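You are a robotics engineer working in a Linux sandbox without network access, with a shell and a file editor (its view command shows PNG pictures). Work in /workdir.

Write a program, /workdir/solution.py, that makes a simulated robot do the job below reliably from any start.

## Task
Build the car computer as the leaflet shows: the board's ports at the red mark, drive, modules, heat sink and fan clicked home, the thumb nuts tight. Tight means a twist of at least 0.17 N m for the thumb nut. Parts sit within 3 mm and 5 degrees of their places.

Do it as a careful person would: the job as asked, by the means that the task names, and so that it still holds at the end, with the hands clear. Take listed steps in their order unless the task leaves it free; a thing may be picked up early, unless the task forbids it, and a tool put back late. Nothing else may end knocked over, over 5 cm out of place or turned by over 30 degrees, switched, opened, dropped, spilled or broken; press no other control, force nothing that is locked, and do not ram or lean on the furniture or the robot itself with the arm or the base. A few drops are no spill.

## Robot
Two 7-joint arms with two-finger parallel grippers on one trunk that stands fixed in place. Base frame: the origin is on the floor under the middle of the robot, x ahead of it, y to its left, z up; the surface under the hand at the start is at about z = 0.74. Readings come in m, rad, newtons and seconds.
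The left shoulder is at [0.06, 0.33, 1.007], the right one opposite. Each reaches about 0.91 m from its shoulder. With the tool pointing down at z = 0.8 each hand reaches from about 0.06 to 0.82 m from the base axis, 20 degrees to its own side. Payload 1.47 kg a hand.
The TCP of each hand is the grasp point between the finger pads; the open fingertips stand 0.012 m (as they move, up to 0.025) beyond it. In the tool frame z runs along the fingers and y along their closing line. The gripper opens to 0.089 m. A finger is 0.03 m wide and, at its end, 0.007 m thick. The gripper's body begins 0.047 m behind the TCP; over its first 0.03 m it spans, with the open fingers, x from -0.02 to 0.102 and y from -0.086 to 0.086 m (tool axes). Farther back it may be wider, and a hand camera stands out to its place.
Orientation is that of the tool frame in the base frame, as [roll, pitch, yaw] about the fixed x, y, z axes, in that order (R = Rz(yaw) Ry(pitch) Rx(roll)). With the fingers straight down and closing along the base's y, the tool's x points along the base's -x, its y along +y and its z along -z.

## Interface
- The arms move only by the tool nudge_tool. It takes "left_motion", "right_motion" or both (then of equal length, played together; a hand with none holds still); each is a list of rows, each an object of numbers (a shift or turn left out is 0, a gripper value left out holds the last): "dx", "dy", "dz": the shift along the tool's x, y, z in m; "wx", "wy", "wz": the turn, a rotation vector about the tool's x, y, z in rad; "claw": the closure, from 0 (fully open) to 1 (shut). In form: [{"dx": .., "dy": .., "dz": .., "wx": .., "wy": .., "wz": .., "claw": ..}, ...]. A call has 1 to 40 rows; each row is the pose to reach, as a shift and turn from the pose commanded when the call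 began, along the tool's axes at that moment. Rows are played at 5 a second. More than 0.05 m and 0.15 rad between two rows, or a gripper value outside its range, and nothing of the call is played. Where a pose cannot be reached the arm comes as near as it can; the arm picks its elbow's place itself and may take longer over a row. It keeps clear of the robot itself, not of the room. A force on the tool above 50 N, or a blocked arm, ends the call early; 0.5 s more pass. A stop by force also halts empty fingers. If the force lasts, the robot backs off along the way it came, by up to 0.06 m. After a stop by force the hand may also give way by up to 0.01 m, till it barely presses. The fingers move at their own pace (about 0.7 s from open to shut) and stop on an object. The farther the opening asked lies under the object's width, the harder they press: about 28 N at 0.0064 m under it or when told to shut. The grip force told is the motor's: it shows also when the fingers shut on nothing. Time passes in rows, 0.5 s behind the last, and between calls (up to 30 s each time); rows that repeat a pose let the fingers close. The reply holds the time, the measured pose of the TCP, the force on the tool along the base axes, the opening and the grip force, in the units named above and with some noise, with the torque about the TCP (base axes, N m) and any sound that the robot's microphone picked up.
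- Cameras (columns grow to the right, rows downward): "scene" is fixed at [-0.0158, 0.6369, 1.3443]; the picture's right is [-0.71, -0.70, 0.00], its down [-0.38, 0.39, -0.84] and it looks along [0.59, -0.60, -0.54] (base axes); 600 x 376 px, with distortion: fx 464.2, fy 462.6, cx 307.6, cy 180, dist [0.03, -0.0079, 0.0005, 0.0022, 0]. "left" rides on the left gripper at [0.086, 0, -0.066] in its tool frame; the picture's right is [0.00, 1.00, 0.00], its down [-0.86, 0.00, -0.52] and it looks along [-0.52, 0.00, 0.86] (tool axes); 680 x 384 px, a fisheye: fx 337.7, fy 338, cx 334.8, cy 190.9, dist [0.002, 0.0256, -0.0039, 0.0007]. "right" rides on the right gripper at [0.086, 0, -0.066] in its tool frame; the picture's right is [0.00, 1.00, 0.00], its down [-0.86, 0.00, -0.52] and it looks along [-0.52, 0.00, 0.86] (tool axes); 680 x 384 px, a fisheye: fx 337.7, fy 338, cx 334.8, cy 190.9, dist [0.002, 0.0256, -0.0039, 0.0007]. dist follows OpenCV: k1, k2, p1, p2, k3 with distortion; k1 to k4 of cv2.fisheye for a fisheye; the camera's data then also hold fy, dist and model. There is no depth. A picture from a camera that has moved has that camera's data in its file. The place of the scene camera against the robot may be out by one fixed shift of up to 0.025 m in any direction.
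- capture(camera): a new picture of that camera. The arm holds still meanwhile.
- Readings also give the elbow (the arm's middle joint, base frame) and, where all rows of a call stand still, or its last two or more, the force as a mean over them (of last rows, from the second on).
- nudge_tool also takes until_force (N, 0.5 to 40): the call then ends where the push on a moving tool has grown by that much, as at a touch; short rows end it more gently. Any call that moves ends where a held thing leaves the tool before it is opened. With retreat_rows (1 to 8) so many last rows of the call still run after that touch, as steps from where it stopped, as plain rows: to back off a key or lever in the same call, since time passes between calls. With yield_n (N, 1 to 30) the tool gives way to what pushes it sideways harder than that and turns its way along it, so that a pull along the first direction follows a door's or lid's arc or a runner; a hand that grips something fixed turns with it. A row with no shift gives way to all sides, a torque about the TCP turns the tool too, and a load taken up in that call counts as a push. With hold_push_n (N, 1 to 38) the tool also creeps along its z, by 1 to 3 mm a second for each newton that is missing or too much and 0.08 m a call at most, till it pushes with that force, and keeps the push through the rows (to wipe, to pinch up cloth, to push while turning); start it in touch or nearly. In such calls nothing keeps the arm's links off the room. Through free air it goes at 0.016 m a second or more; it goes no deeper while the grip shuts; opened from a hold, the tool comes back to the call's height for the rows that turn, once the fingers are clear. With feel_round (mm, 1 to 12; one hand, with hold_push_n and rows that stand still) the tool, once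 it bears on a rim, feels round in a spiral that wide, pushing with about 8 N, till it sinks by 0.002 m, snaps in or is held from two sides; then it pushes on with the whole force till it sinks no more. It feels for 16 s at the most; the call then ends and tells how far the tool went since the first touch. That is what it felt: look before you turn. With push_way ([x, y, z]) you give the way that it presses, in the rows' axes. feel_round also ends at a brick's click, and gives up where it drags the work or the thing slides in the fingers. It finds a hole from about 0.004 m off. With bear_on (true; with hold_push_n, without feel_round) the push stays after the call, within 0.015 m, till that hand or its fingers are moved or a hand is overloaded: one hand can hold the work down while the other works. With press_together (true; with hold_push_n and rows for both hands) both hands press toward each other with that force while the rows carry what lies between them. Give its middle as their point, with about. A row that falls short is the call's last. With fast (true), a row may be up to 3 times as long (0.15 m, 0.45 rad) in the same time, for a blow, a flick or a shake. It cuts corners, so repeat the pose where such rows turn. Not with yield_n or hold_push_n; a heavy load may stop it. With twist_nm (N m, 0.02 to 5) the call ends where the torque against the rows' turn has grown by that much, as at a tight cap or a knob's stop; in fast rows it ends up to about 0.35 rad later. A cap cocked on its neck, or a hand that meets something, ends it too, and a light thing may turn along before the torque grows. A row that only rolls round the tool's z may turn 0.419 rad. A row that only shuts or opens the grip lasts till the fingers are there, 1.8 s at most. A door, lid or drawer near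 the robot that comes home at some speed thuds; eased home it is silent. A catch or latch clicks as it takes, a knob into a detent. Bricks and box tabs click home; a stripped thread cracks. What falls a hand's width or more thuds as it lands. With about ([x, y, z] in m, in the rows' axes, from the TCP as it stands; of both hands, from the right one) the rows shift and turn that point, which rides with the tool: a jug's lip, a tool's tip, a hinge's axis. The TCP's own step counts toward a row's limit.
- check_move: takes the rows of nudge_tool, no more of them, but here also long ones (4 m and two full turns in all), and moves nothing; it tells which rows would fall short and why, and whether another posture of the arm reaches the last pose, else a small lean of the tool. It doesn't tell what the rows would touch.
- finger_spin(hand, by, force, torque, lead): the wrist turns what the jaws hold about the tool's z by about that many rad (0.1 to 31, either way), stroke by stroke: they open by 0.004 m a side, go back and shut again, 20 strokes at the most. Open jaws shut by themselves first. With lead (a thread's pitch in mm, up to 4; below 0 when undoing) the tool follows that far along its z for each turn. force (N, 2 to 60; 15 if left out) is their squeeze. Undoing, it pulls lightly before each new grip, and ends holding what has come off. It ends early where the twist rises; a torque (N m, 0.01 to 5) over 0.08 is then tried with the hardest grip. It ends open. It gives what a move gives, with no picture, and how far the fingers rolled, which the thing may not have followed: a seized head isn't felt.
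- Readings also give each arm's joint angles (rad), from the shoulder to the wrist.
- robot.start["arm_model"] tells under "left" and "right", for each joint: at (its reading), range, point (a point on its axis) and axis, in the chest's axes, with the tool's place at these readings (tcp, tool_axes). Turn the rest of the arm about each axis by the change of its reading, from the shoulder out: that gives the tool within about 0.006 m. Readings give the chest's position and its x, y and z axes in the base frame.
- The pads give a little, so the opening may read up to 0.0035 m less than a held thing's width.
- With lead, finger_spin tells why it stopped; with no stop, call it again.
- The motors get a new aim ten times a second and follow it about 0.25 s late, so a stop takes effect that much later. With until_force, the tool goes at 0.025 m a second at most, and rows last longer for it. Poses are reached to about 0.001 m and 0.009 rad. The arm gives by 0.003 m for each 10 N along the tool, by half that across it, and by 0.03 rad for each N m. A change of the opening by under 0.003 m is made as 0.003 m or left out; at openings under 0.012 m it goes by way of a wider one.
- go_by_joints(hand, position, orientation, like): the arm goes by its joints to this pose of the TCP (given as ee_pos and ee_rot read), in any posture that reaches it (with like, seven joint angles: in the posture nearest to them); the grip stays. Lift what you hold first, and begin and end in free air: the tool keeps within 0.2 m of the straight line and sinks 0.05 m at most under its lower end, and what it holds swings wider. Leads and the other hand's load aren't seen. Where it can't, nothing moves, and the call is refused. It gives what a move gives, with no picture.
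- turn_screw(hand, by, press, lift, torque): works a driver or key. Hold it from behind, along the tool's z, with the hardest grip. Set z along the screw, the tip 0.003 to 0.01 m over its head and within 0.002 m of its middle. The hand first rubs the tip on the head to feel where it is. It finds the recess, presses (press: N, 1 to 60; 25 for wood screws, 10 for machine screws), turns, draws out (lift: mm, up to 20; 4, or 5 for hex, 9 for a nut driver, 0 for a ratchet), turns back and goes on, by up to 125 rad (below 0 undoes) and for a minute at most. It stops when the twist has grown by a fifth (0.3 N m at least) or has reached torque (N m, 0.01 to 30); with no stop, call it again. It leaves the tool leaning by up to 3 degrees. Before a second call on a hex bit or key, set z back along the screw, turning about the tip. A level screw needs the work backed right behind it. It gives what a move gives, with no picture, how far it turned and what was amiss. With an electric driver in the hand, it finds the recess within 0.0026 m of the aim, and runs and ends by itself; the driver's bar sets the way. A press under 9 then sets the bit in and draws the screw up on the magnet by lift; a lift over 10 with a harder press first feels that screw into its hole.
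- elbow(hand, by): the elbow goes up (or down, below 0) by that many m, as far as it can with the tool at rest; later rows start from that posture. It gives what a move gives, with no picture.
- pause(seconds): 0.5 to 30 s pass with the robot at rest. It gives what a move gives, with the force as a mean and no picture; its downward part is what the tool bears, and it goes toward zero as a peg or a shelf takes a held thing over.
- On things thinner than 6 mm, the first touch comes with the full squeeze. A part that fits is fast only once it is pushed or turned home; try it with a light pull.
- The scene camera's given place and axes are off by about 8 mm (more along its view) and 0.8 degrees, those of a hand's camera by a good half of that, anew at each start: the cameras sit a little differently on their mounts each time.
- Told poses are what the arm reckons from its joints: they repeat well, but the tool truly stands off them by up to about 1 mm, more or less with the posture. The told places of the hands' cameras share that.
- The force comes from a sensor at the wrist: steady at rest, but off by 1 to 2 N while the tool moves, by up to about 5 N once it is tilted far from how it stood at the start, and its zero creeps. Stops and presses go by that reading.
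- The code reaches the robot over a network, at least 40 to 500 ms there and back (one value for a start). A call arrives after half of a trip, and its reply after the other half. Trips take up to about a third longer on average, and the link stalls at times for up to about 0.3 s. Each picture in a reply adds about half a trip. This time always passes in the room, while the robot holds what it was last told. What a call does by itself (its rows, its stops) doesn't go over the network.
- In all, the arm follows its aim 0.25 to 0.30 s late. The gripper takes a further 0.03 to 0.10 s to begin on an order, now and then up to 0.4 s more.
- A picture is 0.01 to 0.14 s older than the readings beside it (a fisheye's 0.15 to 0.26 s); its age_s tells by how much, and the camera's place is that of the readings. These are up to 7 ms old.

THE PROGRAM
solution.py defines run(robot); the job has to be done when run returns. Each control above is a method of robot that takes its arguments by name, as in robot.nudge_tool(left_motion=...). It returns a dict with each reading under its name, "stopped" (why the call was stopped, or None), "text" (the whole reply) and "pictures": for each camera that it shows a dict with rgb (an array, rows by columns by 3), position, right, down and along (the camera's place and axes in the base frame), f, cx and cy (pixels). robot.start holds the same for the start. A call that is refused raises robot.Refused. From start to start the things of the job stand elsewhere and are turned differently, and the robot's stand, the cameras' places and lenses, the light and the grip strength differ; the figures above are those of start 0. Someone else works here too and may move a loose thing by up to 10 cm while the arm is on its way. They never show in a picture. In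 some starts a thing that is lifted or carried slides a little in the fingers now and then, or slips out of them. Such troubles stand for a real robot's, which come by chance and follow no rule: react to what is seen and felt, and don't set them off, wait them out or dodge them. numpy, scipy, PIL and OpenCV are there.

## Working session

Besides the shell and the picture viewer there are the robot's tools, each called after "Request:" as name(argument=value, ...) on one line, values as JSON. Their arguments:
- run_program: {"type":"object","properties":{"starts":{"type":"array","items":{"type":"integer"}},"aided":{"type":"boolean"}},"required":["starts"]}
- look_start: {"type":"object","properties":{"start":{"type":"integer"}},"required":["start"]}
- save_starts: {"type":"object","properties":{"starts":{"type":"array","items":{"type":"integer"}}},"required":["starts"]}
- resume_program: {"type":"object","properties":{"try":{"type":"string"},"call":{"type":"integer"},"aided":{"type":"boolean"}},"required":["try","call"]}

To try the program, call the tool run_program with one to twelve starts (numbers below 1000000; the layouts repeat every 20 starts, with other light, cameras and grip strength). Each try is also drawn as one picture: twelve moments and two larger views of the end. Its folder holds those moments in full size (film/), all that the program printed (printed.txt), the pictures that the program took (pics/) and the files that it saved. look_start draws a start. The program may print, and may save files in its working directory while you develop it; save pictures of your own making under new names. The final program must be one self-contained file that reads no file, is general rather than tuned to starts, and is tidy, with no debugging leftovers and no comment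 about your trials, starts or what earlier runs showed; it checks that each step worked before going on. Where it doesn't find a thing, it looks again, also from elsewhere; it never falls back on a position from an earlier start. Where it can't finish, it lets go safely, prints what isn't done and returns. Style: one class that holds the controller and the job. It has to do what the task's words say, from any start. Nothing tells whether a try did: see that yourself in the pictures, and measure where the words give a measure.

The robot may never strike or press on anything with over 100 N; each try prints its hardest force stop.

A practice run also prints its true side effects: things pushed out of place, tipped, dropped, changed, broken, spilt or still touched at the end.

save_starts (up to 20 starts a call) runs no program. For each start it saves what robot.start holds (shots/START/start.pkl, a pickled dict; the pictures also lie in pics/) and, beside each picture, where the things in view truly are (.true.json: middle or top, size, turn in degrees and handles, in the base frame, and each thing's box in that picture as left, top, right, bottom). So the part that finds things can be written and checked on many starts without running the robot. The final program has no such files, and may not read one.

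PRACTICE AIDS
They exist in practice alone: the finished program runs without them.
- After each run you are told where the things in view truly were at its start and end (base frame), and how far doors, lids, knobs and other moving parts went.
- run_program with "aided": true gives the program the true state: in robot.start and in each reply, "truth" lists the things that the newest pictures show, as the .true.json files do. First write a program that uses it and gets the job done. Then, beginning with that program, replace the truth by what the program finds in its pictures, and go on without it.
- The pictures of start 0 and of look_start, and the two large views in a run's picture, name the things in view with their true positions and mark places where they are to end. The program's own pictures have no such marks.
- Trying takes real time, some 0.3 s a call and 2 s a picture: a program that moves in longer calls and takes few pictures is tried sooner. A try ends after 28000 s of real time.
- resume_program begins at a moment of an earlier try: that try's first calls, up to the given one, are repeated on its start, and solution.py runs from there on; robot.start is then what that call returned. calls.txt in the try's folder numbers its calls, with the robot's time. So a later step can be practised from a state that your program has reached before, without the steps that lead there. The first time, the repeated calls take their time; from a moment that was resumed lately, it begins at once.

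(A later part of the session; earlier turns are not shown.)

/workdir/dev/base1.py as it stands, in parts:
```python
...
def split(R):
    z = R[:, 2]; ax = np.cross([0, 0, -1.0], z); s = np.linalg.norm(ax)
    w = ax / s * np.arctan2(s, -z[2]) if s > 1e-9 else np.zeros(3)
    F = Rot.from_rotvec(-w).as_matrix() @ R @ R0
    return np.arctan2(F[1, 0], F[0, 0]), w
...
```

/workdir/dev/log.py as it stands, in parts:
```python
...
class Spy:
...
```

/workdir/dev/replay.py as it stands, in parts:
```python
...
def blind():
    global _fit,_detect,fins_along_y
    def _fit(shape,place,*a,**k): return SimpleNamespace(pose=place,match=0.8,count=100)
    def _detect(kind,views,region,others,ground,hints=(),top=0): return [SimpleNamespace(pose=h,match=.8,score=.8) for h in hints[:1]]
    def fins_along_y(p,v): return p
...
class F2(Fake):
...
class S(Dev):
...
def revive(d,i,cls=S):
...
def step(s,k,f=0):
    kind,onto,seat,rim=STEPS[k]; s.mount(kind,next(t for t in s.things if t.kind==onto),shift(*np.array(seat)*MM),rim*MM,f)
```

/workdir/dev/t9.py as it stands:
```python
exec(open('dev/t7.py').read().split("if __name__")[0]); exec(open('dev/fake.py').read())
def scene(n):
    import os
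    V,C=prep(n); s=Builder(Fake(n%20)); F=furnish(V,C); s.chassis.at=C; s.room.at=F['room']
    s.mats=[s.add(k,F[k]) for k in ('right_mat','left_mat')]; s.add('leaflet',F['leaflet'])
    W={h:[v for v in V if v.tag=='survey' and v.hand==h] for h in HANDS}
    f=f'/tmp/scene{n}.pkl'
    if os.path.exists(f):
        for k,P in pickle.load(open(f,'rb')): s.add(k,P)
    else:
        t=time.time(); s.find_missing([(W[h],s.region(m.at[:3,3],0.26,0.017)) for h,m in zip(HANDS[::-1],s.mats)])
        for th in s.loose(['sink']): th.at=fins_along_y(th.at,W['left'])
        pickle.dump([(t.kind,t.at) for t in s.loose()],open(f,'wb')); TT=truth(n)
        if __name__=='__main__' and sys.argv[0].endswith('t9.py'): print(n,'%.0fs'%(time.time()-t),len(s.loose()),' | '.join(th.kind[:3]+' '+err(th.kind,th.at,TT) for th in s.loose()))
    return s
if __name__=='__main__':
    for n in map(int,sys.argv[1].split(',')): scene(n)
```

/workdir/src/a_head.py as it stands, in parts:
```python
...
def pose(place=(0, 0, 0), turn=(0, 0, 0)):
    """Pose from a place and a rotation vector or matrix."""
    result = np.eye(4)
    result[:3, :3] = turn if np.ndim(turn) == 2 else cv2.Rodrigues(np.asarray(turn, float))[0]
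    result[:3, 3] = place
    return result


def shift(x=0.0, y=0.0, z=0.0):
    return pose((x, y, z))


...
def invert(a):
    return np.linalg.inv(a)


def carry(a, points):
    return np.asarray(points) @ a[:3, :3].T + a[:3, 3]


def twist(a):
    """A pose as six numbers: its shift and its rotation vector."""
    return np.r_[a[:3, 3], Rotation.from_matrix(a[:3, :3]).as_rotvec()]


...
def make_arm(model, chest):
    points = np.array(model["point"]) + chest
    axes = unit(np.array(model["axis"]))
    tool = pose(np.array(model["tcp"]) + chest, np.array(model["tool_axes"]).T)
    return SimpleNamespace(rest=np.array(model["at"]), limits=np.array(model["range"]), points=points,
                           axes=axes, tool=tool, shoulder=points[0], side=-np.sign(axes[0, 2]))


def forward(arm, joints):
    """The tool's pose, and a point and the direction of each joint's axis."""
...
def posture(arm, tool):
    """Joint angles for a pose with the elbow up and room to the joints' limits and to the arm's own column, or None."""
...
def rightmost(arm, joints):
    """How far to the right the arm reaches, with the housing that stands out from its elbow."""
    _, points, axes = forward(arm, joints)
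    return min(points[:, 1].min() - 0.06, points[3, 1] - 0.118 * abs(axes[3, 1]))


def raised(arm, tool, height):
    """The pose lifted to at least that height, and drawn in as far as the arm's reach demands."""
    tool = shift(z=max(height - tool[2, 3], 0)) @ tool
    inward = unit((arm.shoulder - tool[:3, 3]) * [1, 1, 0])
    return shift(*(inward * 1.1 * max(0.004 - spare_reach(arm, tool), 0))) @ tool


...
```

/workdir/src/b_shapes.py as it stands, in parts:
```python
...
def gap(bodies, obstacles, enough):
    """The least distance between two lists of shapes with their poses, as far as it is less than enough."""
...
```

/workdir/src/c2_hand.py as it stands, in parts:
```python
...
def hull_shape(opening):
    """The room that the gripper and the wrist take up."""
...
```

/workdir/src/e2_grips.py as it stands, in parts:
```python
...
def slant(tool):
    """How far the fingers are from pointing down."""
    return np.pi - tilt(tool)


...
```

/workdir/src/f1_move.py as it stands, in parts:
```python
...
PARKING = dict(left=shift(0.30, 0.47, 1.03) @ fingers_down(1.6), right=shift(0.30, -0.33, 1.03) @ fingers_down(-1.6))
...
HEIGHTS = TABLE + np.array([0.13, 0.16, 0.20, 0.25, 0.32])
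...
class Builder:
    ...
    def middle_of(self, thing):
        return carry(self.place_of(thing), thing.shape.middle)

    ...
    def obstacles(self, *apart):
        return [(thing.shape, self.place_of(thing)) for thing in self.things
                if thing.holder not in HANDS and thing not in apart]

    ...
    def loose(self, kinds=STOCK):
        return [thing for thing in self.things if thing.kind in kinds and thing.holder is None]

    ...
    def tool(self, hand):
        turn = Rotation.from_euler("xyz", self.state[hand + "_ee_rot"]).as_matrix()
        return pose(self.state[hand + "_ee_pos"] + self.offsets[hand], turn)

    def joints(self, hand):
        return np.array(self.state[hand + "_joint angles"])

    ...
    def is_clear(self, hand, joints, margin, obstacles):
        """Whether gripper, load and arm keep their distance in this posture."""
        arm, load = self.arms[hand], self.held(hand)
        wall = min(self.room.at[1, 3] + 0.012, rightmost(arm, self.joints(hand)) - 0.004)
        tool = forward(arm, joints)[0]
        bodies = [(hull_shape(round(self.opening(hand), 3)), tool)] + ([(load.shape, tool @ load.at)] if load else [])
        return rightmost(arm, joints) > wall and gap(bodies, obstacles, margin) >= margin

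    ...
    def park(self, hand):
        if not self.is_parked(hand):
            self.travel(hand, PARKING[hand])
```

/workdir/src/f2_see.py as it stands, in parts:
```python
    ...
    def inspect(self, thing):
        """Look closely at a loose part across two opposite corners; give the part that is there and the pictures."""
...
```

```bash
cd /workdir; cat src/e2_grips.py src/c_parts.py src/d_sight.py
```

```text
def fins_along_y(place, views):
    """The heat sink's pose, turned so that its fins run along its y axis."""
    steps = np.arange(-0.016, 0.016, 0.0005)
    points = carry(place, np.dstack(np.broadcast_arrays(steps[:, None], steps, 0.017)))
    tops = np.log([sample(view.image, project(view, points)).sum(2) + 20 for view in views])
    ripple_x, ripple_y = (np.abs(np.diff(tops.mean(axis), axis=1)).sum() for axis in (2, 1))
    return place if ripple_x > ripple_y else place @ spin(z=np.pi / 2)


# ---------------------------------------------------------------- ways to hold the parts

# Pairs of faces for the fingers: how much worse they are than the best, their middle (x, y), the axis across them,
# their distance, half their breadth, and the heights between which the pads may lie (for top and bottom, along x).
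FACES = dict(
    chassis=[(0, x, 0, 1, 62, 14, 10.7, 15.7) for x in (-29, 29)]
    + [(7, x, y, axis, 5.8, 0.5, 62, 87) for x, y in POSTS for axis in (0, 1)],
    drive=[(0, 0, 0, 1, 54, 38, 1, 10), (2, 0, 0, 0, 78, 26, 1, 10)],
    board=[(0, 0, 46, 1, 18, 28, 7.8, 18), (1, 0, 46, 0, 57.6, 9, 3, 18), (2, -18, 3, 0, 52, 26, 2.6, 6.7),
           (1, -5, -44, 1, 16, 25, 2.6, 8.8), (1, 36, 0, 0, 10, 37, 2.6, 8.8)],
    power=[(0, 0, 0, 1, 10, 22, 8.8, 28), (3, 0, 0, 0, 44, 4, 1, 28), (3, 0, 0, 0, 44, 4, 9, 32),
           (4, 0, 0, 2, 33, 1, -22, 22)],
    memory=[(0, 0, 0, 0, 3.6, 30, 10, 25), (3, 0, 0, 1, 68, 2, 10, 30), (3, 0, 0, 1, 68, 2, 2, 30),
            (4, 0, 0, 2, 30, 30, -2, 2)],
    sink=[(0, 0, 0, 0, 46, 22, 6, 18), (1, 0, 0, 1, 46, 22, 6, 18)],
    fan=[(0, 0, 0, 0, 40, 20, 4.5, 12)],
    spacer=[(0, 0, 0, 1, 14, 0.5, 18, 42), (1.5, 0, 0, 1, 14, 0.5, 1, 41), (3, 0, 0, 2, 42, 4, -6, 6)],
    cover=[(0, 0, 0, 1, 12, 23, 6, 22), (1, 0, 0, 0, 48, 6, 6, 22)],
    nut=[(0, 0, 0, 1, 25, 0.5, 4, 15), (3, 0, 0, 2, 15, 4, -6, 6)])
FACE_AXES = spin(z=np.pi / 2), np.eye(4), pose(turn=np.eye(3)[:, [1, 2, 0]])
SYMMETRY = dict(chassis=1, drive=1, board=1, power=2, memory=2, sink=2, fan=4, spacer=12, cover=2, nut=12)
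LEANS = np.arange(-15, 17) * np.pi / 16


def alike(kind, place):
    """All the poses in which a thing looks as it does in this one."""
    if kind in ROUND and 0.05 < tilt(place) < 3.1:
        place = place @ spin(z=np.arctan2(-place[2, 0], place[2, 1]))
    ends = [place] + [place @ shift(z=0.042) @ spin(x=np.pi)] * (kind == "spacer")
    return [end @ spin(z=2 * np.pi * k / SYMMETRY[kind]) for end in ends for k in range(SYMMETRY[kind])]


def slant(tool):
    """How far the fingers are from pointing down."""
    return np.pi - tilt(tool)


@functools.lru_cache(maxsize=4096)
def lay_pads(face, yaw, lean, aside, floors):
    """The tool's pose on a pair of faces, as deep as the floors allow; these are planes in the thing's frame."""
    cost, x, y, axis, width, breadth, low, high = face
    centre = shift(x * MM, y * MM, width / 2 * MM * (axis == 2)) @ FACE_AXES[axis] @ shift(z=(low + high) / 2 * MM)
    turn, half, steps = fingers_down(yaw, lean), (high - low) / 2 * MM, np.linspace(-1, 1, 7)
    spots = np.array([(a * breadth * MM, 0, b * half) for a in steps for b in steps]) @ turn[:3, :3]
    sideways = np.arange(-14, 15, 2) if lean and not aside else aside
    tips = np.stack(np.meshgrid(sideways, 0, np.arange(-12, 25, 0.2)), -1).reshape(-1, 3) * MM
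    inside = np.minimum(tips[:, 2:] - spots[:, 2], 0.015 - np.abs(tips[:, :1] - spots[:, 0]))
    corners = carry(turn, tips[:, None] + np.array(list(itertools.product((-15, 15), (-width / 2 - 8, width / 2 + 8), [0]))) * MM)
    floors = np.array(floors)
    free = np.all(carry(centre, corners) @ floors[:, :3].T >= floors[:, 3], axis=(1, 2))
    free &= (corners[..., 2].min(1) > -half - 1e-6) | (abs(lean) > 1.6)
    best = np.argmax(free * (1 + np.clip(inside, 0, 0.008).mean(1) - 0.01 * np.abs(tips).sum(1)))
    depth = inside[best].max() * free[best]
    return dict(hold=centre @ turn @ shift(*tips[best] - tip_length(width * MM) * UP), width=width * MM, middle=centre[:3, 3],
                depth=depth, cost=cost + 0.1 * abs(aside) + 6 * max(1 - depth / 0.01, 0) ** 2)


def grips(kind, place, goals, slants, tight=False):
    """The ways to take a thing so that it can be held at some of the goals, with the fingers slanting no more than given.

    In a tight spot, or if it is very flat, the fingers may also take it with less of their pads.
    """
    def floor(at, spare):
        return (*at[2, :3].round(3), round(lowest(SHAPES[kind], at) - at[2, 3] + spare * MM, 4))

    tight = tight or carry(place, SHAPES[kind].middle)[2] - lowest(SHAPES[kind], place) < 0.003
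    spares, asides, least = ((0, 2.6, 5, 8.4), (0, -10, 10), 1.5 * MM) if tight else ((0.8, 2.6), (0,), 2.4 * MM)
    found, starts = [], alike(kind, place)
    for face in FACES[kind]:
        yaws = (0, np.pi) if SYMMETRY[kind] == 1 or face[3] == 2 else (0,)
        for yaw, lean in itertools.product(yaws, LEANS if face[3] < 2 else (0, np.pi / 2)):
            turn = FACE_AXES[face[3]] @ fingers_down(yaw, lean)
            ends = [goal for goal in goals if slant(goal @ turn) < slants[1] and abs(goal[2] @ turn[:, 1]) < 0.2]
            ends.sort(key=lambda goal: round(slant(goal @ turn), 1))
            for start, aside in itertools.product(starts if ends else (), asides):
                depth = np.inf
                for spare in spares if slant(start @ turn) < slants[0] else ():
                    floors = floor(start, spare), floor(ends[0], min(spare, 2.6))
                    grip = SimpleNamespace(**lay_pads(face, yaw, lean, aside, floors), start=start, ends=ends)
                    if least < grip.depth < depth:
                        grip.cost += 8 * slant(ends[0] @ turn) * (slants[1] < 1)
                        found.append(grip)
                        depth = grip.depth
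    return found


def strain(arm, tool):
    """How awkward a pose is for the arm."""
    across = max(-arm.side * tool[1, 3], 0)
    stretch = max(0.03 - spare_reach(arm, tool), 0)
    cramp = max(0.26 - carry(tool, -0.247 * UP)[0], 0)
    return 100 * stretch + 30 * cramp + 4 * across + 1.5 * (wrist_roll(arm, tool) / np.pi) ** 4 + 2 * slant(tool) ** 2


# ---------------------------------------------------------------- the parts, each with its origin under its middle

POSTS = [(x, y) for x in (-56, 56) for y in (-46, 46)]
WALL = box(None, -600, 1000, -100, 0, -40, 900)
SOLIDS = dict(
    chassis=box("grey", -90, 90, -75, 75, 6.4, 9.4) + box("red", -35, 35, 62, 71, 10, 13.5)
    + both_ways(box("black", 39.4, 43, -31, 31, 10, 15.7) + box("black", 24, 43, 27.4, 31, 10, 15.7)
                + box("black", 24, 43, -31, -27.4, 10, 15.7))
    + sum((rod("yellow", x, y, 5.6, 10, 29) + rod("metal", x, y, 2.9, 29, 87.7) for x, y in POSTS), []),
    drive=box("grey", -38.6, 38.6, -26.6, 26.6, 0, 9.3) + box("white", -30, 30, -21, 8.6, 9.5, 9.52)
    + box("blue", -30, 30, 8.6, 21, 9.5, 9.52),
    board=box("green", -66, 66, -56, 56, 0.4, 2) + sum((rod("hole", x, y, 3.7, 2, 2.02) for x, y in POSTS), [])
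    + sum((box("metal", x - 8.8, x + 8.8, 37, 54.8, 2, 18) for x in (-20, 0, 20)), [])
    + frame("black", -44, 8, -23, 29, 2, 6.7, 2.5) + box("metal", -33, -3, -12, 18, 2, 4)
    + frame("yellow", 31, 41, -37, 37, 2, 8.8, 2.5) + frame("white", -30, 20, -52, -36, 2, 8.8, 2.5),
    power=box("ivory", -22, 22, -5, 5, 0, 11.9) + box("bright", -22, 22, -5, 5, 11.9, 11.905)
    + box("yellow", -22, 22, -0.8, 0.8, 11.9, 33)
    + both_ways(box("dull", -17.5, -6.5, -4.8, -0.8, 17.8, 28.8) + box("dull", -3.2, 3.8, -2, -0.8, 19.3, 26.3)
                + box(None, 8, 16, -5, -0.8, 13, 31)),
    memory=box("green", -0.8, 0.8, -33.7, 33.7, 3.6, 30.2) + box("gold", -0.8, 0.8, -33.7, 33.7, 0, 3.6)
    + both_ways(sum((box("chip", 0.8, 2, y - 5.9, y + 5.9, 8.4, 25.8) for y in (-24, -8, 8, 24)), [])),
    sink=box("metal", -22.8, 22.8, -22.8, 22.8, 0, 15) + frame("black", -23, 23, -23, 23, 15, 18, 2.5),
    fan=box("black", -19.8, 19.8, -19.8, 19.8, 0.5, 11.5) + rod("blue", 0, 0, 7, 11.5, 11.8),
    spacer=rod("red", 0, 0, 7, 0, 42) + rod("hole", 0, 0, 3.6, -0.02, 0) + rod("hole", 0, 0, 3.6, 42, 42.02),
    cover=box("glass", -68, 68, -58, 58, 0.5, 4) + box("metal", -23.8, 23.8, -5.6, 5.6, 4, 21.8)
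    + sum((rod("hole", x, y, 3.7, 4, 4.02) for x, y in POSTS), []),
    nut=rod("yellow", 0, 0, 12.5, 6, 15) + rod("yellow", 0, 0, 7, 0, 6)
    + rod("hole", 0, 0, 3.2, -0.02, 0) + rod("hole", 0, 0, 3.2, 15, 15.02),
    left_mat=box("brown", -130, 130, -135, 135, 0, 8) + box("pale", 15, 105, 11, 19, 8, 17)
    + box("pale", 15, 105, 81, 89, 8, 17) + frame("pale", 34.5, 115.5, -83.5, -66.5, 8, 16, 5.5)
    + frame("pale", -13, 9, -108, -52, 8, 14, 4.5),
    right_mat=box("brown", -130, 130, -110, 110, 0, 8) + box("pale", 20, 110, -39, -31, 8, 17)
    + box("pale", 20, 110, 31, 39, 8, 17) + sum((rod("pale", -40, y, 2, 8, 16) for y in (-78, -26, 26, 78)), []),
    leaflet=box("white", 7, 307, -210, 210, 0, 2) + box(None, 0, 7, -210, 210, 0, 2),
    wall=WALL, room=WALL + box(None, 0, 1000, 0, 1200, -40, 0),
)
LEAFLET_SLOPE = 1.05
SHAPES = {name: make_shape(solids) for name, solids in SOLIDS.items()}


# ---------------------------------------------------------------- fitting shapes to pictures

# How each colour differs from what lies around it, in the logarithms of red, green and blue.
CONTRAST = dict(red=(1, -1, 0), green=(-1, 1, 0), blue=(-1, 0, 1), yellow=(0.3, 0.7, -1), grey=(-1.5, 0, 1.5),
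                glass=(-2.5, 0, 2.5), black=(-0.3, -0.2, 0), white=(0.2, 0, 0.3), bright=(0.2, 0, 0.3),
                brown=(0, -1, 0), pale=(0, 1, 0))


def make_view(picture, tool, eye, opening):
    rgb = picture["rgb"].astype(np.float32)
    return SimpleNamespace(image=cv2.GaussianBlur(rgb, (0, 0), 0.6), tool=tool, eye=eye, opening=opening,
                           focal=np.array([picture["f"], picture["fy"]]), dist=np.array(picture["dist"]),
                           centre=np.array([picture["cx"], picture["cy"]]))


def hidden(blockers, origin, points):
    """Which points lie behind one of the blockers, given as shapes with their poses."""
    result = np.zeros(len(points), bool)
    for shape, place in blockers:
        back = invert(place)
        start = carry(back, origin)
        rays = carry(back, points) - start
        far, rays = np.linalg.norm(rays, axis=1), unit(rays)
        middle, radius = shape.middle - start, shape.radius
        near = np.flatnonzero(middle @ middle - np.maximum(rays @ middle, 0) ** 2 < radius ** 2)
        result[near] |= ray_depths(shape, start, rays[near]).min(1) < far[near] - 1.5 * MM
    return result


def in_picture(view, pixels, border=4):
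    return np.all((pixels > border) & (pixels < np.array(view.image.shape[1::-1]) - 1 - border), axis=-1)


def visible_edges(shape, place, view, blockers):
    """The points of the shape's outline that the view should show, and how their pixels move with them."""
    camera = camera_of(view)
    to_camera = invert(camera) @ place
    origin = invert(to_camera)[:3, 3]
    index, points, tangents, outward = contour(shape, origin)
    owner, far = shape.owner[index], np.linalg.norm(points - origin, axis=1)
    inner = ray_depths(shape, origin, unit(points - outward * 0.05 * MM - origin))
    outer = ray_depths(shape, origin, unit(points + outward * far[:, None] * 0.002 - origin))
    nearest = outer.min(1)
    behind = shape.colours[outer.argmin(1)]
    merged = np.isfinite(nearest) & ((behind == shape.colours[owner]) | (behind == ""))
    pixels = to_pixels(view, carry(to_camera, points))
    keep = (inner.min(1) > inner[np.arange(len(owner)), owner] - 0.1 * MM) & np.isfinite(inner.min(1))
    keep &= ~merged & (nearest > far - 4 * MM) & in_picture(view, pixels)
    keep[keep] = ~hidden(blockers, camera[:3, 3], carry(place, points[keep]))
    points, pixels = points[keep], pixels[keep]
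    slopes = (to_pixels(view, carry(to_camera, points[:, None] + 1e-5 * np.eye(3))) - pixels[:, None]) / 1e-5
    along = unit(np.einsum("nk,nkj->nj", tangents[keep], slopes))
    across = along[:, ::-1] * [1, -1]
    across *= np.sign(np.einsum("nk,nkj,nj->n", outward[keep], slopes, across))[:, None]
    return SimpleNamespace(owner=owner[keep], points=points, pixels=pixels, along=along, across=across,
                           slope=np.einsum("nkj,nj->nk", slopes, across), to_camera=to_camera)


def match_edges(shape, edges, view, reach):
    """For each outline point, how many pixels outward the best edge of the picture lies, and how clear it is."""
    steps = np.arange(-reach - 2, reach + 2.01, 0.5)
    grid = (edges.pixels[:, None, None] + edges.across[:, None, None] * steps[:, None, None]
            + edges.along[:, None, None] * np.array([-1.2, 0, 1.2])[:, None])
    profile = sample(view.image, grid).mean(2)
    steep = np.linalg.norm(profile[:, 2:] - profile[:, :-2], axis=2)
    wanted = np.array([CONTRAST.get(colour, (0, 0, 0)) for colour in shape.colours])[edges.owner]
    fall = np.einsum("nsc,nc->ns", np.log((profile[:, :-6] + 8) / (profile[:, 6:] + 8)), wanted)
    right_way = np.where(wanted.any(1)[:, None], np.clip(fall / 0.15, 0, 1), 0.6)
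    before, here, after = steep[:, 1:-3], steep[:, 2:-2], steep[:, 3:-1]
    clear = (here >= before) * (here > after) * right_way * np.clip((here - 2) / (here + 4), 0, 1)
    best = np.argmax(clear * np.exp(-0.5 * (steps[3:-3] / (0.6 * reach)) ** 2), axis=1)
    pick = np.arange(len(best)), best
    bend = np.minimum(before[pick] - 2 * here[pick] + after[pick], -1e-6)
    return steps[3:-3][best] + np.clip(0.25 * (before[pick] - after[pick]) / bend, -0.3, 0.3), clear[pick]


def leverage(edges, to_frame):
    """How the edge points move in the picture when the shape shifts and turns in a given frame."""
    slope = edges.slope @ to_frame[:3, :3].T
    return np.c_[slope, np.cross(carry(to_frame, edges.points), slope)]


def fit(shape, place, views, spread, reaches=(6, 4, 3, 2, 2), blockers=(), expected=None, calibrate=False):
    """Move a shape till its outline lies on the edges of the pictures.

    spread says how far it may be from the expected pose, along and about its own axes. Each view may be
    a little off its told pose. With calibrate the camera's mount is fitted too, with the fingers' help.
    """
    expected = place if expected is None else expected
    eye, count = views[0].eye, len(views)
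    spreads = np.r_[spread, MOUNT_SPREAD if calibrate else np.full(6, 1e-8), np.tile(VIEW_SPREAD, count)]
    if count == 1:
        spreads[12:] = 1e-8
    errors = np.zeros((count, 6))
    for reach in reaches:
        slopes, gaps, clarity = [np.zeros((0, len(spreads)))], [[]], [[]]
        for k, view in enumerate(views):
            error = view.tool @ pose(errors[k, :3], errors[k, 3:]) @ invert(view.tool)
            terms = [(shape, error @ place, [(gripper_shape(view.opening), view.tool), *blockers])]
            for body, at, others in terms + calibrate * [(finger_shape(view.opening), view.tool, [])]:
                edges = visible_edges(body, at, view, others)
                gap, clear = match_edges(body, edges, view, reach)
                slope = np.zeros((len(gap), len(spreads)))
                slope[:, 6:12] = -leverage(edges, edges.to_camera)
                if body is shape:
                    slope[:, :6] = leverage(edges, np.eye(4))
                    slope[:, 12 + 6 * k:18 + 6 * k] = leverage(edges, invert(view.tool) @ at)
                slopes, gaps, clarity = slopes + [slope], gaps + [gap], clarity + [clear]
        slope, gap, clear = np.vstack(slopes) * spreads, np.concatenate(gaps), np.concatenate(clarity)
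        pull = np.r_[twist(invert(place) @ expected), calibrate * twist(invert(eye.mount) @ MOUNT), -errors.ravel()]
        step = np.zeros(len(spreads))
        for width in (0.6 * reach, 0.4 * reach, 0.3 * reach, 0.25 * reach):
            weight = 2 * clear / (1 + ((slope @ step - gap) / width) ** 2)
            firmness = slope.T @ (slope * weight[:, None]) + np.eye(len(spreads))
            step = np.linalg.solve(firmness, slope.T @ (weight * gap) + pull / spreads)
        agree = (np.abs(slope @ step - gap) < 1.0) * np.clip(clear / 0.4, 0, 1)
        step *= spreads
        place, errors = place @ pose(step[:3], step[3:6]), errors + step[12:].reshape(count, 6)
        if calibrate:
            eye.mount = eye.mount @ pose(step[6:9], step[9:12])
    doubt = (np.sqrt(np.diag(np.linalg.inv(firmness))) * spreads)[:6]
    return SimpleNamespace(pose=place, match=agree.sum() / (len(agree) + 5), count=len(agree), doubt=doubt)
```

```bash
cd /workdir; cat dev/fake.py | head -60; cat dev/smoke.py; cat dev/sm.sh; ls shots | head -50; python3 - <<'E'
import pickle,numpy as np
L=pickle.load(open('runs/019_start75/log.pkl','rb'))
np.set_printoptions(precision=3,suppress=True)
for v in L['views']: print(v['hand'],v['tool'][:3,3],v['tool'][:3,0])
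E
```

```text
# kinematic stand-in for the robot (no pictures)
class Fake:
    class Refused(Exception): pass
    def __init__(s,n):
        s.start=pickle.load(open(f'shots/{n}/start.pkl','rb')); s.r=dict(s.start); s.n=0
        s.arms={h:make_arm(s.start['arm_model'][h],np.array(s.start['chest position'])) for h in HANDS}
    def set(s,h,T,q):
        s.r=dict(s.r); s.r[h+'_ee_pos']=T[:3,3]; s.r[h+'_ee_rot']=Rotation.from_matrix(T[:3,:3]).as_euler('xyz'); s.r['stopped']=None
        if q is not None: s.r[h+'_joint angles']=q
        return s.r
    def go_by_joints(s,hand,position,orientation,like):
        print('   go',hand,np.array(position),np.array(like)); return s.set(hand,pose(position,Rotation.from_euler('xyz',orientation).as_matrix()),like)
    def nudge_tool(s,**k):
        h='left' if 'left_motion' in k else 'right'; rows=k[h+'_motion']; d=np.array([rows[-1].get(x,0) for x in ROW_KEYS])
        T=pose(s.r[h+'_ee_pos'],Rotation.from_euler('xyz',s.r[h+'_ee_rot']).as_matrix())@pose(d[:3],d[3:])
        if d.any(): print('   nudge',h,T[:3,3])
        s.set(h,T,posture(s.arms[h],T))
        if 'claw' in rows[0]: s.r[h+'_gripper_width']=(1-rows[0]['claw'])*FULL_OPENING
        return s.r
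    def capture(s,camera): return s.start
exec(open('dev/t9.py').read().rsplit("if __name__",1)[0])
n=int(sys.argv[1]); s0=scene(n)
exec(open('dev/log.py').read().replace("open('dev.txt','w')","sys.stdout").replace("'log.pkl'","'/tmp/log.pkl'"))
def _fit(shape,place,*a,**k): return SimpleNamespace(pose=place,match=0.8,count=100)
def _detect(kind,views,region,others,ground,hints=(),top=0): return [SimpleNamespace(pose=h,match=.8,score=.8) for h in hints[:1]]
def fins_along_y(p,v): return p
class F2(Fake):
    def set(s,h,T,q): super().set(h,T,q); s.r['text']=''; s.r['clock']+=1; return s.r
    def nudge_tool(s,**k):
        import io,contextlib
        with contextlib.redirect_stdout(io.StringIO()): super().nudge_tool(**k)
        h='left' if 'left_motion' in k else 'right'
        if k[h+'_motion'][0].get('claw')==1: s.r[h+'_gripper_width']=W[0]
        if k.get('hold_push_n',0)>20: s.r['text']='heard: snap'
        return s.r
    def go_by_joints(s,hand,position,orientation,like): return s.set(hand,pose(position,Rotation.from_euler('xyz',orientation).as_matrix()),like)
    def finger_spin(s,**k): s.r=dict(s.r,stopped='the torque'); return s.r
    def elbow(s,**k): return s.r
W=[0]
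class S(Dev):
    def take(s,p,v): W[0]=p.grip.width; super().take(p,v)
    def get_to_know(s):
        s.things,s.mats,s.room,s.chassis=s0.things,s0.mats,s0.room,s0.chassis
        for h in HANDS: s.eyes[h].wood=[np.array([5,.23,-.35])]; s.park(h)
    def chassis_places(s,*a): return []
S(Spy(F2(n%20))).build()
export OMP_NUM_THREADS=1; while [ $# -gt 0 ]; do (python3 dev/smoke.py $1 > /tmp/a.txt 2>&1 & python3 dev/smoke.py $2 > /tmp/b.txt 2>&1; wait); for f in a b; do echo "-- $1"; grep -v "^\[ *[0-9]*\]   \|inspect\|=====\|take [a-z]* [a-z]* c[01]" /tmp/$f.txt | cut -c1-120 | head -14; shift; done; done
0
1
10
11
12
13
14
15
16
17
18
19
2
3
4
41
43
45
46
47
49
5
50
53
54
55
56
59
6
7
8
9
left [0.456 0.082 1.034] [-1.     0.    -0.002]
right [ 0.442 -0.414  1.061] [-1.  0.  0.]
left [0.3  0.47 1.03] [ 0.03 -1.    0.  ]
right [ 0.442 -0.414  1.061] [-1.  0.  0.]
left [0.3  0.47 1.03] [ 0.03 -1.    0.  ]
right [ 0.442 -0.414  1.061] [-1.  0.  0.]
left [0.3  0.47 1.03] [ 0.03 -1.    0.  ]
right [ 0.442 -0.414  1.061] [-1.  0.  0.]
```

Request:
save_starts(starts=[75])

```text
shots/75: start.pkl, pics/000_scene.true.json, pics/000_right.true.json, pics/000_left.true.json
```

```bash
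cd /workdir; cat > dev/e2.py <<'E'
exec(open('dev/replay.py').read())
f=F2(75); s=S(Spy(f)); arm=s.arms['right']
print(s.joints('right'), s.tool('right')[:3,3])
s.park('left')
goal=pose(s.tool("right")[:3, 3], PARKING["right"][:3, :3])
last=posture(arm,goal); print(last)
for j in np.linspace(s.joints('right'),last,12):
    T=forward(arm,j)[0]
    print(j.round(2), (T[:3,3]*1e3).round(), round(rightmost(arm,j),3), gap([(hull_shape(0.089),T)],s.obstacles(),0.05))
E
python3 dev/e2.py; cat src/c2_hand.py
```

```text
[-1.2 -0.5  0.8  2.1  0.3  1.4  2.6] [ 0.4 -0.4  1.1]
[-0.2 -0.3 -0.   2.1  0.   1.4 -1.8]
[-1.2 -0.5  0.8  2.1  0.3  1.4  2.6] [ 442. -414. 1061.] -0.474 -0.004637788176322183
[-1.1 -0.4  0.7  2.1  0.3  1.4  2.2] [ 440. -413. 1067.] -0.473 0.0006285027397699705
[-1.  -0.4  0.6  2.1  0.3  1.4  1.8] [ 439. -412. 1072.] -0.472 -0.0030722194376330836
[-0.9 -0.4  0.6  2.1  0.2  1.4  1.4] [ 438. -412. 1075.] -0.472 -0.018132585145749586
[-0.8 -0.4  0.5  2.1  0.2  1.4  1. ] [ 437. -412. 1077.] -0.472 -0.019117925244813497
[-0.7 -0.4  0.4  2.1  0.2  1.4  0.6] [ 437. -412. 1078.] -0.472 -0.01097168554411837
[-0.7 -0.4  0.3  2.1  0.1  1.4  0.2] [ 437. -412. 1078.] -0.473 0.0065439503951346956
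[-0.6 -0.3  0.3  2.1  0.1  1.4 -0.2] [ 437. -412. 1076.] -0.473 -0.0038902373534110135
[-0.5 -0.3  0.2  2.1  0.1  1.4 -0.6] [ 438. -413. 1074.] -0.474 -0.0033050663534696656
[-0.4 -0.3  0.1  2.1  0.1  1.4 -1. ] [ 439. -413. 1070.] -0.474 0.009907942314143714
[-0.3 -0.3  0.1  2.1  0.   1.4 -1.4] [ 441. -413. 1066.] -0.474 0.013834812387039
[-0.2 -0.3 -0.   2.1  0.   1.4 -1.8] [ 442. -413. 1061.] -0.473 0.03104624954269436


# ---------------------------------------------------------------- the gripper, in the tool's frame

MOUNT = pose([0.0864, 0, -0.0664], [-0.426, -0.426, 1.5284])
MOUNT_SPREAD = np.array([0.005, 0.005, 0.010, 0.008, 0.008, 0.008])
VIEW_SPREAD = np.array([0.0003, 0.0003, 0.0003, 0.0013, 0.0013, 0.0013])


@functools.lru_cache(maxsize=64)
def finger_shape(opening):
    side, tip = opening / 2 / MM, tip_length(opening) / MM
    return make_shape(both_ways(box("black", -14.6, 15, side + 0.15, side + 7.6, tip - 26, tip - 2.2)
                                + box(None, -17, 17, side - 2, side + 30, tip - 60, tip - 25.9)
                                + box(None, -11, 16, side + 7.6, side + 30, tip - 26, tip - 7)), spacing=1.5)


@functools.lru_cache(maxsize=64)
def gripper_shape(opening):
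    """What hides the view of the hand's own camera."""
    side, tip = opening / 2 / MM, tip_length(opening) / MM
    return make_shape(both_ways(box(None, -17, 17, side - 0.3, side + 9, tip - 42, tip + 1)
                                + box(None, -11, 11, side + 2, side + 16, tip - 50, tip - 4)
                                + box(None, -14, 14, side - 6, side + 46, tip - 90, tip - 38)))


@functools.lru_cache(maxsize=64)
def hull_shape(opening):
    """The room that the gripper and the wrist take up."""
    side, tip = opening / 2 / MM, tip_length(opening) / MM
    finger = box("black", -15, 15, side, side + 7.6, tip - 40, tip)
    for out, behind in ((13, 8), (22, 30), (33, 42), (46, 52)):
        finger += box("black", -10, 10, side + 7, side + out, tip - behind - 36, tip - behind)
    return make_shape(both_ways(finger) + box("black", -22, 27, -54, 54, -75, -47) + box("black", -54, 39, -54, 54, -150, -70)
                      + box("black", 27, 106, -17, 17, -100, -53) + rod("black", 0, 0, 50, -290, -150), spacing=4)
```

Request:
save_starts(starts=[1000,1001,1002,1003,1004,1005,1006,1007,1008,1009,1010,1011,1012,1013,1014,1015,1016,1017,1018,1019])

```text
shots/1000: start.pkl, pics/000_scene.true.json, pics/000_right.true.json, pics/000_left.true.json
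shots/1001: start.pkl, pics/000_scene.true.json, pics/000_right.true.json, pics/000_left.true.json
shots/1002: start.pkl, pics/000_scene.true.json, pics/000_right.true.json, pics/000_left.true.json
shots/1003: start.pkl, pics/000_scene.true.json, pics/000_right.true.json, pics/000_left.true.json
shots/1004: start.pkl, pics/000_scene.true.json, pics/000_right.true.json, pics/000_left.true.json
shots/1005: start.pkl, pics/000_scene.true.json, pics/000_right.true.json, pics/000_left.true.json
shots/1006: start.pkl, pics/000_scene.true.json, pics/000_right.true.json, pics/000_left.true.json
shots/1007: start.pkl, pics/000_scene.true.json, pics/000_right.true.json, pics/000_left.true.json
shots/1008: start.pkl, pics/000_scene.true.json, pics/000_right.true.json, pics/000_left.true.json
shots/1009: start.pkl, pics/000_scene.true.json, pics/000_right.true.json, pics/000_left.true.json
shots/1010: start.pkl, pics/000_scene.true.json, pics/000_right.true.json, pics/000_left.true.json
shots/1011: start.pkl, pics/000_scene.true.json, pics/000_right.true.json, pics/000_left.true.json
shots/1012: start.pkl, pics/000_scene.true.json, pics/000_right.true.json, pics/000_left.true.json
shots/1013: start.pkl, pics/000_scene.true.json, pics/000_right.true.json, pics/000_left.true.json
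shots/1014: start.pkl, pics/000_scene.true.json, pics/000_right.true.json, pics/000_left.true.json
shots/1015: start.pkl, pics/000_scene.true.json, pics/000_right.true.json, pics/000_left.true.json
shots/1016: start.pkl, pics/000_scene.true.json, pics/000_right.true.json, pics/000_left.true.json
shots/1017: start.pkl, pics/000_scene.true.json, pics/000_right.true.json, pics/000_left.true.json
shots/1018: start.pkl, pics/000_scene.true.json, pics/000_right.true.json, pics/000_left.true.json
shots/1019: start.pkl, pics/000_scene.true.json, pics/000_right.true.json, pics/000_left.true.json
```

Request:
save_starts(starts=[1020,1021,1022,1023,1024,1025,1026,1027,1028,1029,1030,1031,1032,1033,1034,1035,1036,1037,1038,1039])

```text
shots/1020: start.pkl, pics/000_scene.true.json, pics/000_right.true.json, pics/000_left.true.json
shots/1021: start.pkl, pics/000_scene.true.json, pics/000_right.true.json, pics/000_left.true.json
shots/1022: start.pkl, pics/000_scene.true.json, pics/000_right.true.json, pics/000_left.true.json
shots/1023: start.pkl, pics/000_scene.true.json, pics/000_right.true.json, pics/000_left.true.json
shots/1024: start.pkl, pics/000_scene.true.json, pics/000_right.true.json, pics/000_left.true.json
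shots/1025: start.pkl, pics/000_scene.true.json, pics/000_right.true.json, pics/000_left.true.json
shots/1026: start.pkl, pics/000_scene.true.json, pics/000_right.true.json, pics/000_left.true.json
shots/1027: start.pkl, pics/000_scene.true.json, pics/000_right.true.json, pics/000_left.true.json
shots/1028: start.pkl, pics/000_scene.true.json, pics/000_right.true.json, pics/000_left.true.json
shots/1029: start.pkl, pics/000_scene.true.json, pics/000_right.true.json, pics/000_left.true.json
shots/1030: start.pkl, pics/000_scene.true.json, pics/000_right.true.json, pics/000_left.true.json
shots/1031: start.pkl, pics/000_scene.true.json, pics/000_right.true.json, pics/000_left.true.json
shots/1032: start.pkl, pics/000_scene.true.json, pics/000_right.true.json, pics/000_left.true.json
shots/1033: start.pkl, pics/000_scene.true.json, pics/000_right.true.json, pics/000_left.true.json
shots/1034: start.pkl, pics/000_scene.true.json, pics/000_right.true.json, pics/000_left.true.json
shots/1035: start.pkl, pics/000_scene.true.json, pics/000_right.true.json, pics/000_left.true.json
shots/1036: start.pkl, pics/000_scene.true.json, pics/000_right.true.json, pics/000_left.true.json
shots/1037: start.pkl, pics/000_scene.true.json, pics/000_right.true.json, pics/000_left.true.json
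shots/1038: start.pkl, pics/000_scene.true.json, pics/000_right.true.json, pics/000_left.true.json
shots/1039: start.pkl, pics/000_scene.true.json, pics/000_right.true.json, pics/000_left.true.json
```

```bash
cd /workdir; cat > dev/e2.py <<'E'
exec(open('dev/dims.py').read())
import glob,os
np.set_printoptions(precision=2,suppress=True,linewidth=200)
def nudge(arm,q,goal,n=20):
    T0=forward(arm,q)[0]; out=[q]
    for k in range(1,n+1):
        G=T0@pose(*np.split(twist(invert(T0)@goal)*k/n,2))
        for _ in range(3):
            now,P,A=forward(arm,q); miss=np.r_[G[:3,3]-now[:3,3],twist(G@invert(now))[3:]]
            J=np.r_[np.cross(A,now[:3,3]-P).T,A.T]; q=q+np.linalg.pinv(J)@miss
        out.append(q)
    return out
rows=[]
for d in glob.glob('shots/*'):
    n=int(d[6:]); st=pickle.load(open(d+'/start.pkl','rb')); arm=make_arm(st['arm_model']['right'],np.array(st['chest position'])); q=np.array(st['right_joint angles']); T=forward(arm,q)[0]
    hy=carry(T,hull_shape(0.089).points)[:,1].min()
    Q=nudge(arm,q,shift(y=max(-0.3-T[1,3],0))@T); T1=forward(arm,Q[-1])[0]; last=posture(arm,pose(T1[:3,3],PARKING['right'][:3,:3]))
    r2=min(rightmost(arm,j) for j in np.linspace(Q[-1],last,20)) if last is not None else 0
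    rows.append((T[1,3],n,n%20,T[0,3],T[2,3],hy,rightmost(arm,q),min(rightmost(arm,j) for j in Q),r2,st['left_ee_pos'][1],st['left_ee_pos'][0],st['left_ee_pos'][2],q))
for r in sorted(rows,key=lambda r:r[0])[::2]: print('%.3f n%4d L%2d x%.2f z%.2f hull %.3f arm %.3f nudge %.3f swing %.3f | left y %.2f x %.2f z %.2f'%r[:-1],r[-1][:3])
print(sorted(round(r[7]-r[6],3) for r in rows)[:8])
E
python3 dev/e2.py
```

```text
-0.414 n  75 L15 x0.44 z1.06 hull -0.505 arm -0.474 nudge -0.474 swing -0.451 | left y 0.08 x 0.46 z 1.03 [-1.18 -0.45  0.78]
-0.380 n1032 L12 x0.45 z1.07 hull -0.470 arm -0.440 nudge -0.440 swing -0.450 | left y 0.08 x 0.38 z 1.08 [-1.07 -0.43  0.76]
-0.367 n  49 L 9 x0.40 z1.11 hull -0.457 arm -0.427 nudge -0.427 swing -0.455 | left y 0.07 x 0.46 z 1.04 [-1.14 -0.66  0.68]
-0.344 n1029 L 9 x0.45 z1.04 hull -0.435 arm -0.569 nudge -0.569 swing -0.556 | left y 0.07 x 0.49 z 0.98 [ 1.13 -0.57 -0.92]
-0.318 n1004 L 4 x0.44 z1.02 hull -0.408 arm -0.525 nudge -0.525 swing -0.521 | left y 0.09 x 0.38 z 1.06 [ 0.79 -0.44 -0.64]
-0.309 n   8 L 8 x0.50 z1.02 hull -0.399 arm -0.390 nudge -0.390 swing -0.447 | left y 0.11 x 0.37 z 1.10 [-1.6  -0.84  1.2 ]
-0.285 n  13 L13 x0.36 z1.11 hull -0.376 arm -0.545 nudge -0.545 swing -0.545 | left y 0.14 x 0.44 z 1.06 [ 0.79 -0.64 -0.43]
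-0.271 n  47 L 7 x0.43 z1.03 hull -0.361 arm -0.498 nudge -0.498 swing -0.498 | left y 0.14 x 0.44 z 1.03 [ 0.64 -0.38 -0.41]
-0.267 n  55 L15 x0.38 z1.10 hull -0.358 arm -0.586 nudge -0.586 swing -0.586 | left y 0.02 x 0.46 z 1.05 [ 1.29 -0.77 -0.69]
-0.256 n  16 L16 x0.45 z1.02 hull -0.346 arm -0.486 nudge -0.486 swing -0.486 | left y 0.17 x 0.43 z 1.04 [ 0.65 -0.31 -0.41]
-0.251 n1013 L13 x0.45 z1.02 hull -0.341 arm -0.532 nudge -0.532 swing -0.532 | left y 0.08 x 0.38 z 1.08 [ 1.19 -0.43 -0.84]
-0.250 n1014 L14 x0.39 z1.05 hull -0.340 arm -0.543 nudge -0.543 swing -0.543 | left y 0.08 x 0.38 z 1.09 [ 0.93 -0.57 -0.53]
-0.247 n1012 L12 x0.39 z1.12 hull -0.338 arm -0.538 nudge -0.538 swing -0.538 | left y 0.08 x 0.38 z 1.07 [ 1.   -0.55 -0.54]
-0.246 n  41 L 1 x0.39 z1.05 hull -0.336 arm -0.541 nudge -0.541 swing -0.541 | left y 0.07 x 0.39 z 1.09 [ 0.93 -0.56 -0.53]
-0.245 n1028 L 8 x0.39 z1.07 hull -0.335 arm -0.494 nudge -0.494 swing -0.494 | left y 0.09 x 0.38 z 1.08 [ 0.52 -0.47 -0.21]
-0.245 n  53 L13 x0.39 z1.09 hull -0.335 arm -0.536 nudge -0.536 swing -0.536 | left y 0.06 x 0.46 z 1.01 [ 0.96 -0.54 -0.52]
-0.243 n  43 L 3 x0.47 z1.02 hull -0.333 arm -0.495 nudge -0.495 swing -0.495 | left y 0.18 x 0.42 z 1.05 [ 1.01 -0.28 -0.72]
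-0.242 n1034 L14 x0.39 z1.11 hull -0.332 arm -0.532 nudge -0.532 swing -0.532 | left y 0.12 x 0.45 z 1.01 [ 0.97 -0.53 -0.51]
-0.238 n1003 L 3 x0.40 z1.07 hull -0.329 arm -0.497 nudge -0.497 swing -0.497 | left y 0.12 x 0.45 z 1.04 [ 0.59 -0.46 -0.25]
-0.234 n  12 L12 x0.40 z1.08 hull -0.325 arm -0.530 nudge -0.530 swing -0.530 | left y 0.06 x 0.46 z 0.99 [ 0.96 -0.51 -0.52]
-0.231 n1011 L11 x0.40 z1.10 hull -0.321 arm -0.492 nudge -0.492 swing -0.492 | left y 0.11 x 0.38 z 1.09 [ 0.6  -0.43 -0.24]
-0.225 n1008 L 8 x0.40 z1.07 hull -0.316 arm -0.491 nudge -0.491 swing -0.491 | left y 0.17 x 0.43 z 1.02 [ 0.6  -0.42 -0.25]
-0.223 n   5 L 5 x0.45 z1.01 hull -0.314 arm -0.477 nudge -0.477 swing -0.477 | left y 0.09 x 0.38 z 1.11 [ 0.69 -0.27 -0.38]
-0.221 n  54 L14 x0.41 z1.09 hull -0.311 arm -0.534 nudge -0.534 swing -0.534 | left y 0.06 x 0.39 z 1.06 [ 1.15 -0.51 -0.63]
-0.220 n1021 L 1 x0.41 z1.06 hull -0.310 arm -0.536 nudge -0.536 swing -0.536 | left y 0.11 x 0.45 z 1.02 [ 1.12 -0.51 -0.64]
-0.202 n  50 L10 x0.42 z1.02 hull -0.292 arm -0.494 nudge -0.494 swing -0.494 | left y 0.14 x 0.44 z 1.03 [ 0.82 -0.37 -0.41]
-0.196 n  11 L11 x0.34 z1.11 hull -0.287 arm -0.493 nudge -0.493 swing -0.493 | left y 0.11 x 0.45 z 1.02 [ 0.53 -0.56 -0.06]
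-0.195 n1018 L18 x0.34 z1.11 hull -0.285 arm -0.496 nudge -0.496 swing -0.496 | left y 0.11 x 0.38 z 1.11 [ 0.57 -0.55 -0.08]
-0.194 n1030 L10 x0.42 z1.01 hull -0.284 arm -0.494 nudge -0.494 swing -0.494 | left y 0.18 x 0.43 z 1.03 [ 0.89 -0.35 -0.46]
-0.190 n1000 L 0 x0.42 z1.03 hull -0.280 arm -0.496 nudge -0.496 swing -0.496 | left y 0.12 x 0.45 z 1.03 [ 0.95 -0.36 -0.5 ]
-0.185 n1010 L10 x0.34 z1.11 hull -0.276 arm -0.495 nudge -0.495 swing -0.495 | left y 0.16 x 0.43 z 1.02 [ 0.61 -0.53 -0.1 ]
-0.183 n   4 L 4 x0.35 z1.11 hull -0.273 arm -0.533 nudge -0.533 swing -0.533 | left y 0.05 x 0.39 z 1.10 [ 1.09 -0.58 -0.42]
-0.179 n1016 L16 x0.43 z1.07 hull -0.270 arm -0.487 nudge -0.487 swing -0.487 | left y 0.15 x 0.36 z 1.11 [ 0.98 -0.32 -0.5 ]
-0.173 n1037 L17 x0.43 z1.06 hull -0.263 arm -0.483 nudge -0.483 swing -0.483 | left y 0.14 x 0.44 z 1.04 [ 0.98 -0.3  -0.49]
-0.169 n1025 L 5 x0.35 z1.11 hull -0.259 arm -0.489 nudge -0.489 swing -0.489 | left y 0.11 x 0.38 z 1.08 [ 0.67 -0.47 -0.12]
-0.163 n  10 L10 x0.36 z1.10 hull -0.253 arm -0.493 nudge -0.493 swing -0.493 | left y 0.16 x 0.43 z 1.02 [ 0.75 -0.47 -0.18]
-0.152 n1038 L18 x0.36 z1.11 hull -0.242 arm -0.490 nudge -0.490 swing -0.490 | left y 0.12 x 0.37 z 1.08 [ 0.82 -0.44 -0.21]
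[np.float64(-0.0), np.float64(-0.0), np.float64(0.0), np.float64(0.0), np.float64(0.0), np.float64(-0.0), np.float64(-0.0), np.float64(-0.0)]
```

```bash
cd /workdir; grep -n -B14 "no free way" runs/019_start71/dev.txt | head -48 | cut -c1-220; echo; grep -B12 -A6 "no free way" runs/019_start77/dev.txt | cut -c1-220
```

```text
375-[1999]   find drive  | rest []
376-[1999]   find spacer 0.73(0.83)[ 308 -231  762]<[-1  0  1] t0/0> | rest [0.07]
377-[1999]   findTOP drive  | rest []
378-[1999] take spacer right c1.4 w14 d15 slant 0/0 open 28/22 v186
379-[2020]   last 0.90/66 [ 1.   0.2 -0.4  0.2 -0.4  0. ] <[-1 -1  1] t1/0> w 14.1
380-[2023] DROP spacer rise foot 79 [ 307.6 -232.1  840.3] chassis frame [-201.7  314.1   99. ]
381-[2026] TROUBLE  dropped
382-[2028] look_round [ 307.8 -231.8  861.7] v 187
383-[2044]   find drive  | rest []
384-[2044]   find spacer 0.76(0.90)[ 308 -233  762]<[-1 -1  1] t0/0> | rest []
385-[2044]   findTOP drive  | rest [0.15, 0.13]
386-[2044]   chassis [534.4  63.9 740.1] 109.9 <[-1 -1] y-0 t0/0>
387-[2044] ===== spacer try 1 call 1045
388-[2044] inspect spacer v 190
389:[2057] TROUBLE  there is no free way for the arm
390-[2059] look_round [ 317.3 -238.9  869.6] v 191
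391-[2072]   find drive  | rest []
392-[2072]   findTOP drive  | rest [0.18, 0.14]
393-[2072]   chassis [534.4  63.9 740.1] 109.9 <[-1 -1] y-0 t0/0>
394-[2072] ===== spacer try 2 call 1061
395-[2072] inspect spacer v 194
396:[2084] TROUBLE  there is no free way for the arm
397-[2087] look_round [ 318.3 -239.9  870.5] v 195
398-[2101]   find drive  | rest []
399-[2101]   findTOP drive  | rest [0.16]
400-[2101]   chassis [534.4  63.9 740.1] 109.9 <[-1 -1] y-0 t0/0>
401-[2101] ===== spacer try 3 call 1077
402-[2101] inspect spacer v 198
403:[2113] TROUBLE  there is no free way for the arm

[ 472]   find power 0.65(0.78)[625 199 752]<[ 1 -1  2] y-1 t102/103> | rest [0.36, 0.35]
[ 472]   chassis [588.7  75.6 740.3] 177.6 <[1 0] y1 t0/0>
[ 472] ===== power try 1 call 244
[ 472] inspect power v 45
[ 499]   find power 0.53(0.64)[625 199 751]<[ 1 -1  1] y-1 t103/103> | rest [0.23, 0.22]
[ 499] take power left c3.7 w44 d7 slant 6/11 open 58/58 v47
[ 533]   last 0.85/110 [ 0.  -0.3 -0.2  0.5 -0.1  0. ] <[ 1 -1  1] y-1 t103/103> w 44.1
[ 535] put [445.6 275.6 745. ] t90
[ 545]   load 0.58/0.58/76  [-0.2 -0.1 -0.1 -0.1 -0.3  0.1] <[ 0 -1  1] y-0 t90/90>
[ 552] inspect power v 49
[ 572]   find power 0.57(0.71)[431 282 746]<[ 1 -1  1] y-1 t90/91> | rest [0.2, 0.19]
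[ 572] take power left c7.2 w44 d5 slant 34/56 open 58/58 v51
[ 580] TROUBLE  there is no free way for the arm
[ 583] look_round [424.4 295.3 870.1] v 51
[ 596]   chassis [588.7  75.6 740.3] 177.6 <[1 0] y1 t0/0>
[ 596] ===== power try 2 call 300
[ 596] inspect power v 54
[ 615]   find power 0.60(0.71)[431 282 745]<[ 1 -1  0] y-0 t90/91> | rest [0.21, 0.21]
[ 615] take power left c7.4 w44 d5 slant 23/68 open 58/58 v56
```

```bash
cd /workdir; cat > dev/e2.py <<'E'
exec(open('dev/replay.py').read())
np.set_printoptions(precision=3,suppress=True,linewidth=200)
class T(S):
    def travel(s,hand,goal):
        try: super().travel(hand,goal)
        except RuntimeError as e:
            arm=s.arms[hand]; start=s.tool(hand); print('FAIL',start[:3,3],slant(start),goal[:3,3],slant(goal),s.joints(hand))
            for height in HEIGHTS:
                first=posture(arm,raised(arm,start,height)) if height>max(start[2,3],HEIGHTS[0])+0.002 else s.joints(hand); last=posture(arm,raised(arm,goal,height))
                print(height,first,last)
                if first is not None and last is not None: print([int(s.is_clear(hand,j,0.014,s.obstacles())) for j in np.linspace(first,last,20)])
            raise
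blind()
s=revive('runs/019_start71',189,T)
t=min(s.loose(['spacer']),key=lambda t:np.linalg.norm(s.middle_of(t)-[.308,-.233,.76]))
try: s.inspect(t)
except RuntimeError as e: print(e)
s=revive('runs/019_start77',50,T)
try: step(s,2)
except RuntimeError as e: print(e)
E
python3 dev/e2.py 2>&1 | cut -c1-200 | head -60
```

```text
Traceback (most recent call last):
  File "/workdir/dev/e2.py", line 15, in <module>
    t=min(s.loose(['spacer']),key=lambda t:np.linalg.norm(s.middle_of(t)-[.308,-.233,.76]))
ValueError: min() iterable argument is empty
```

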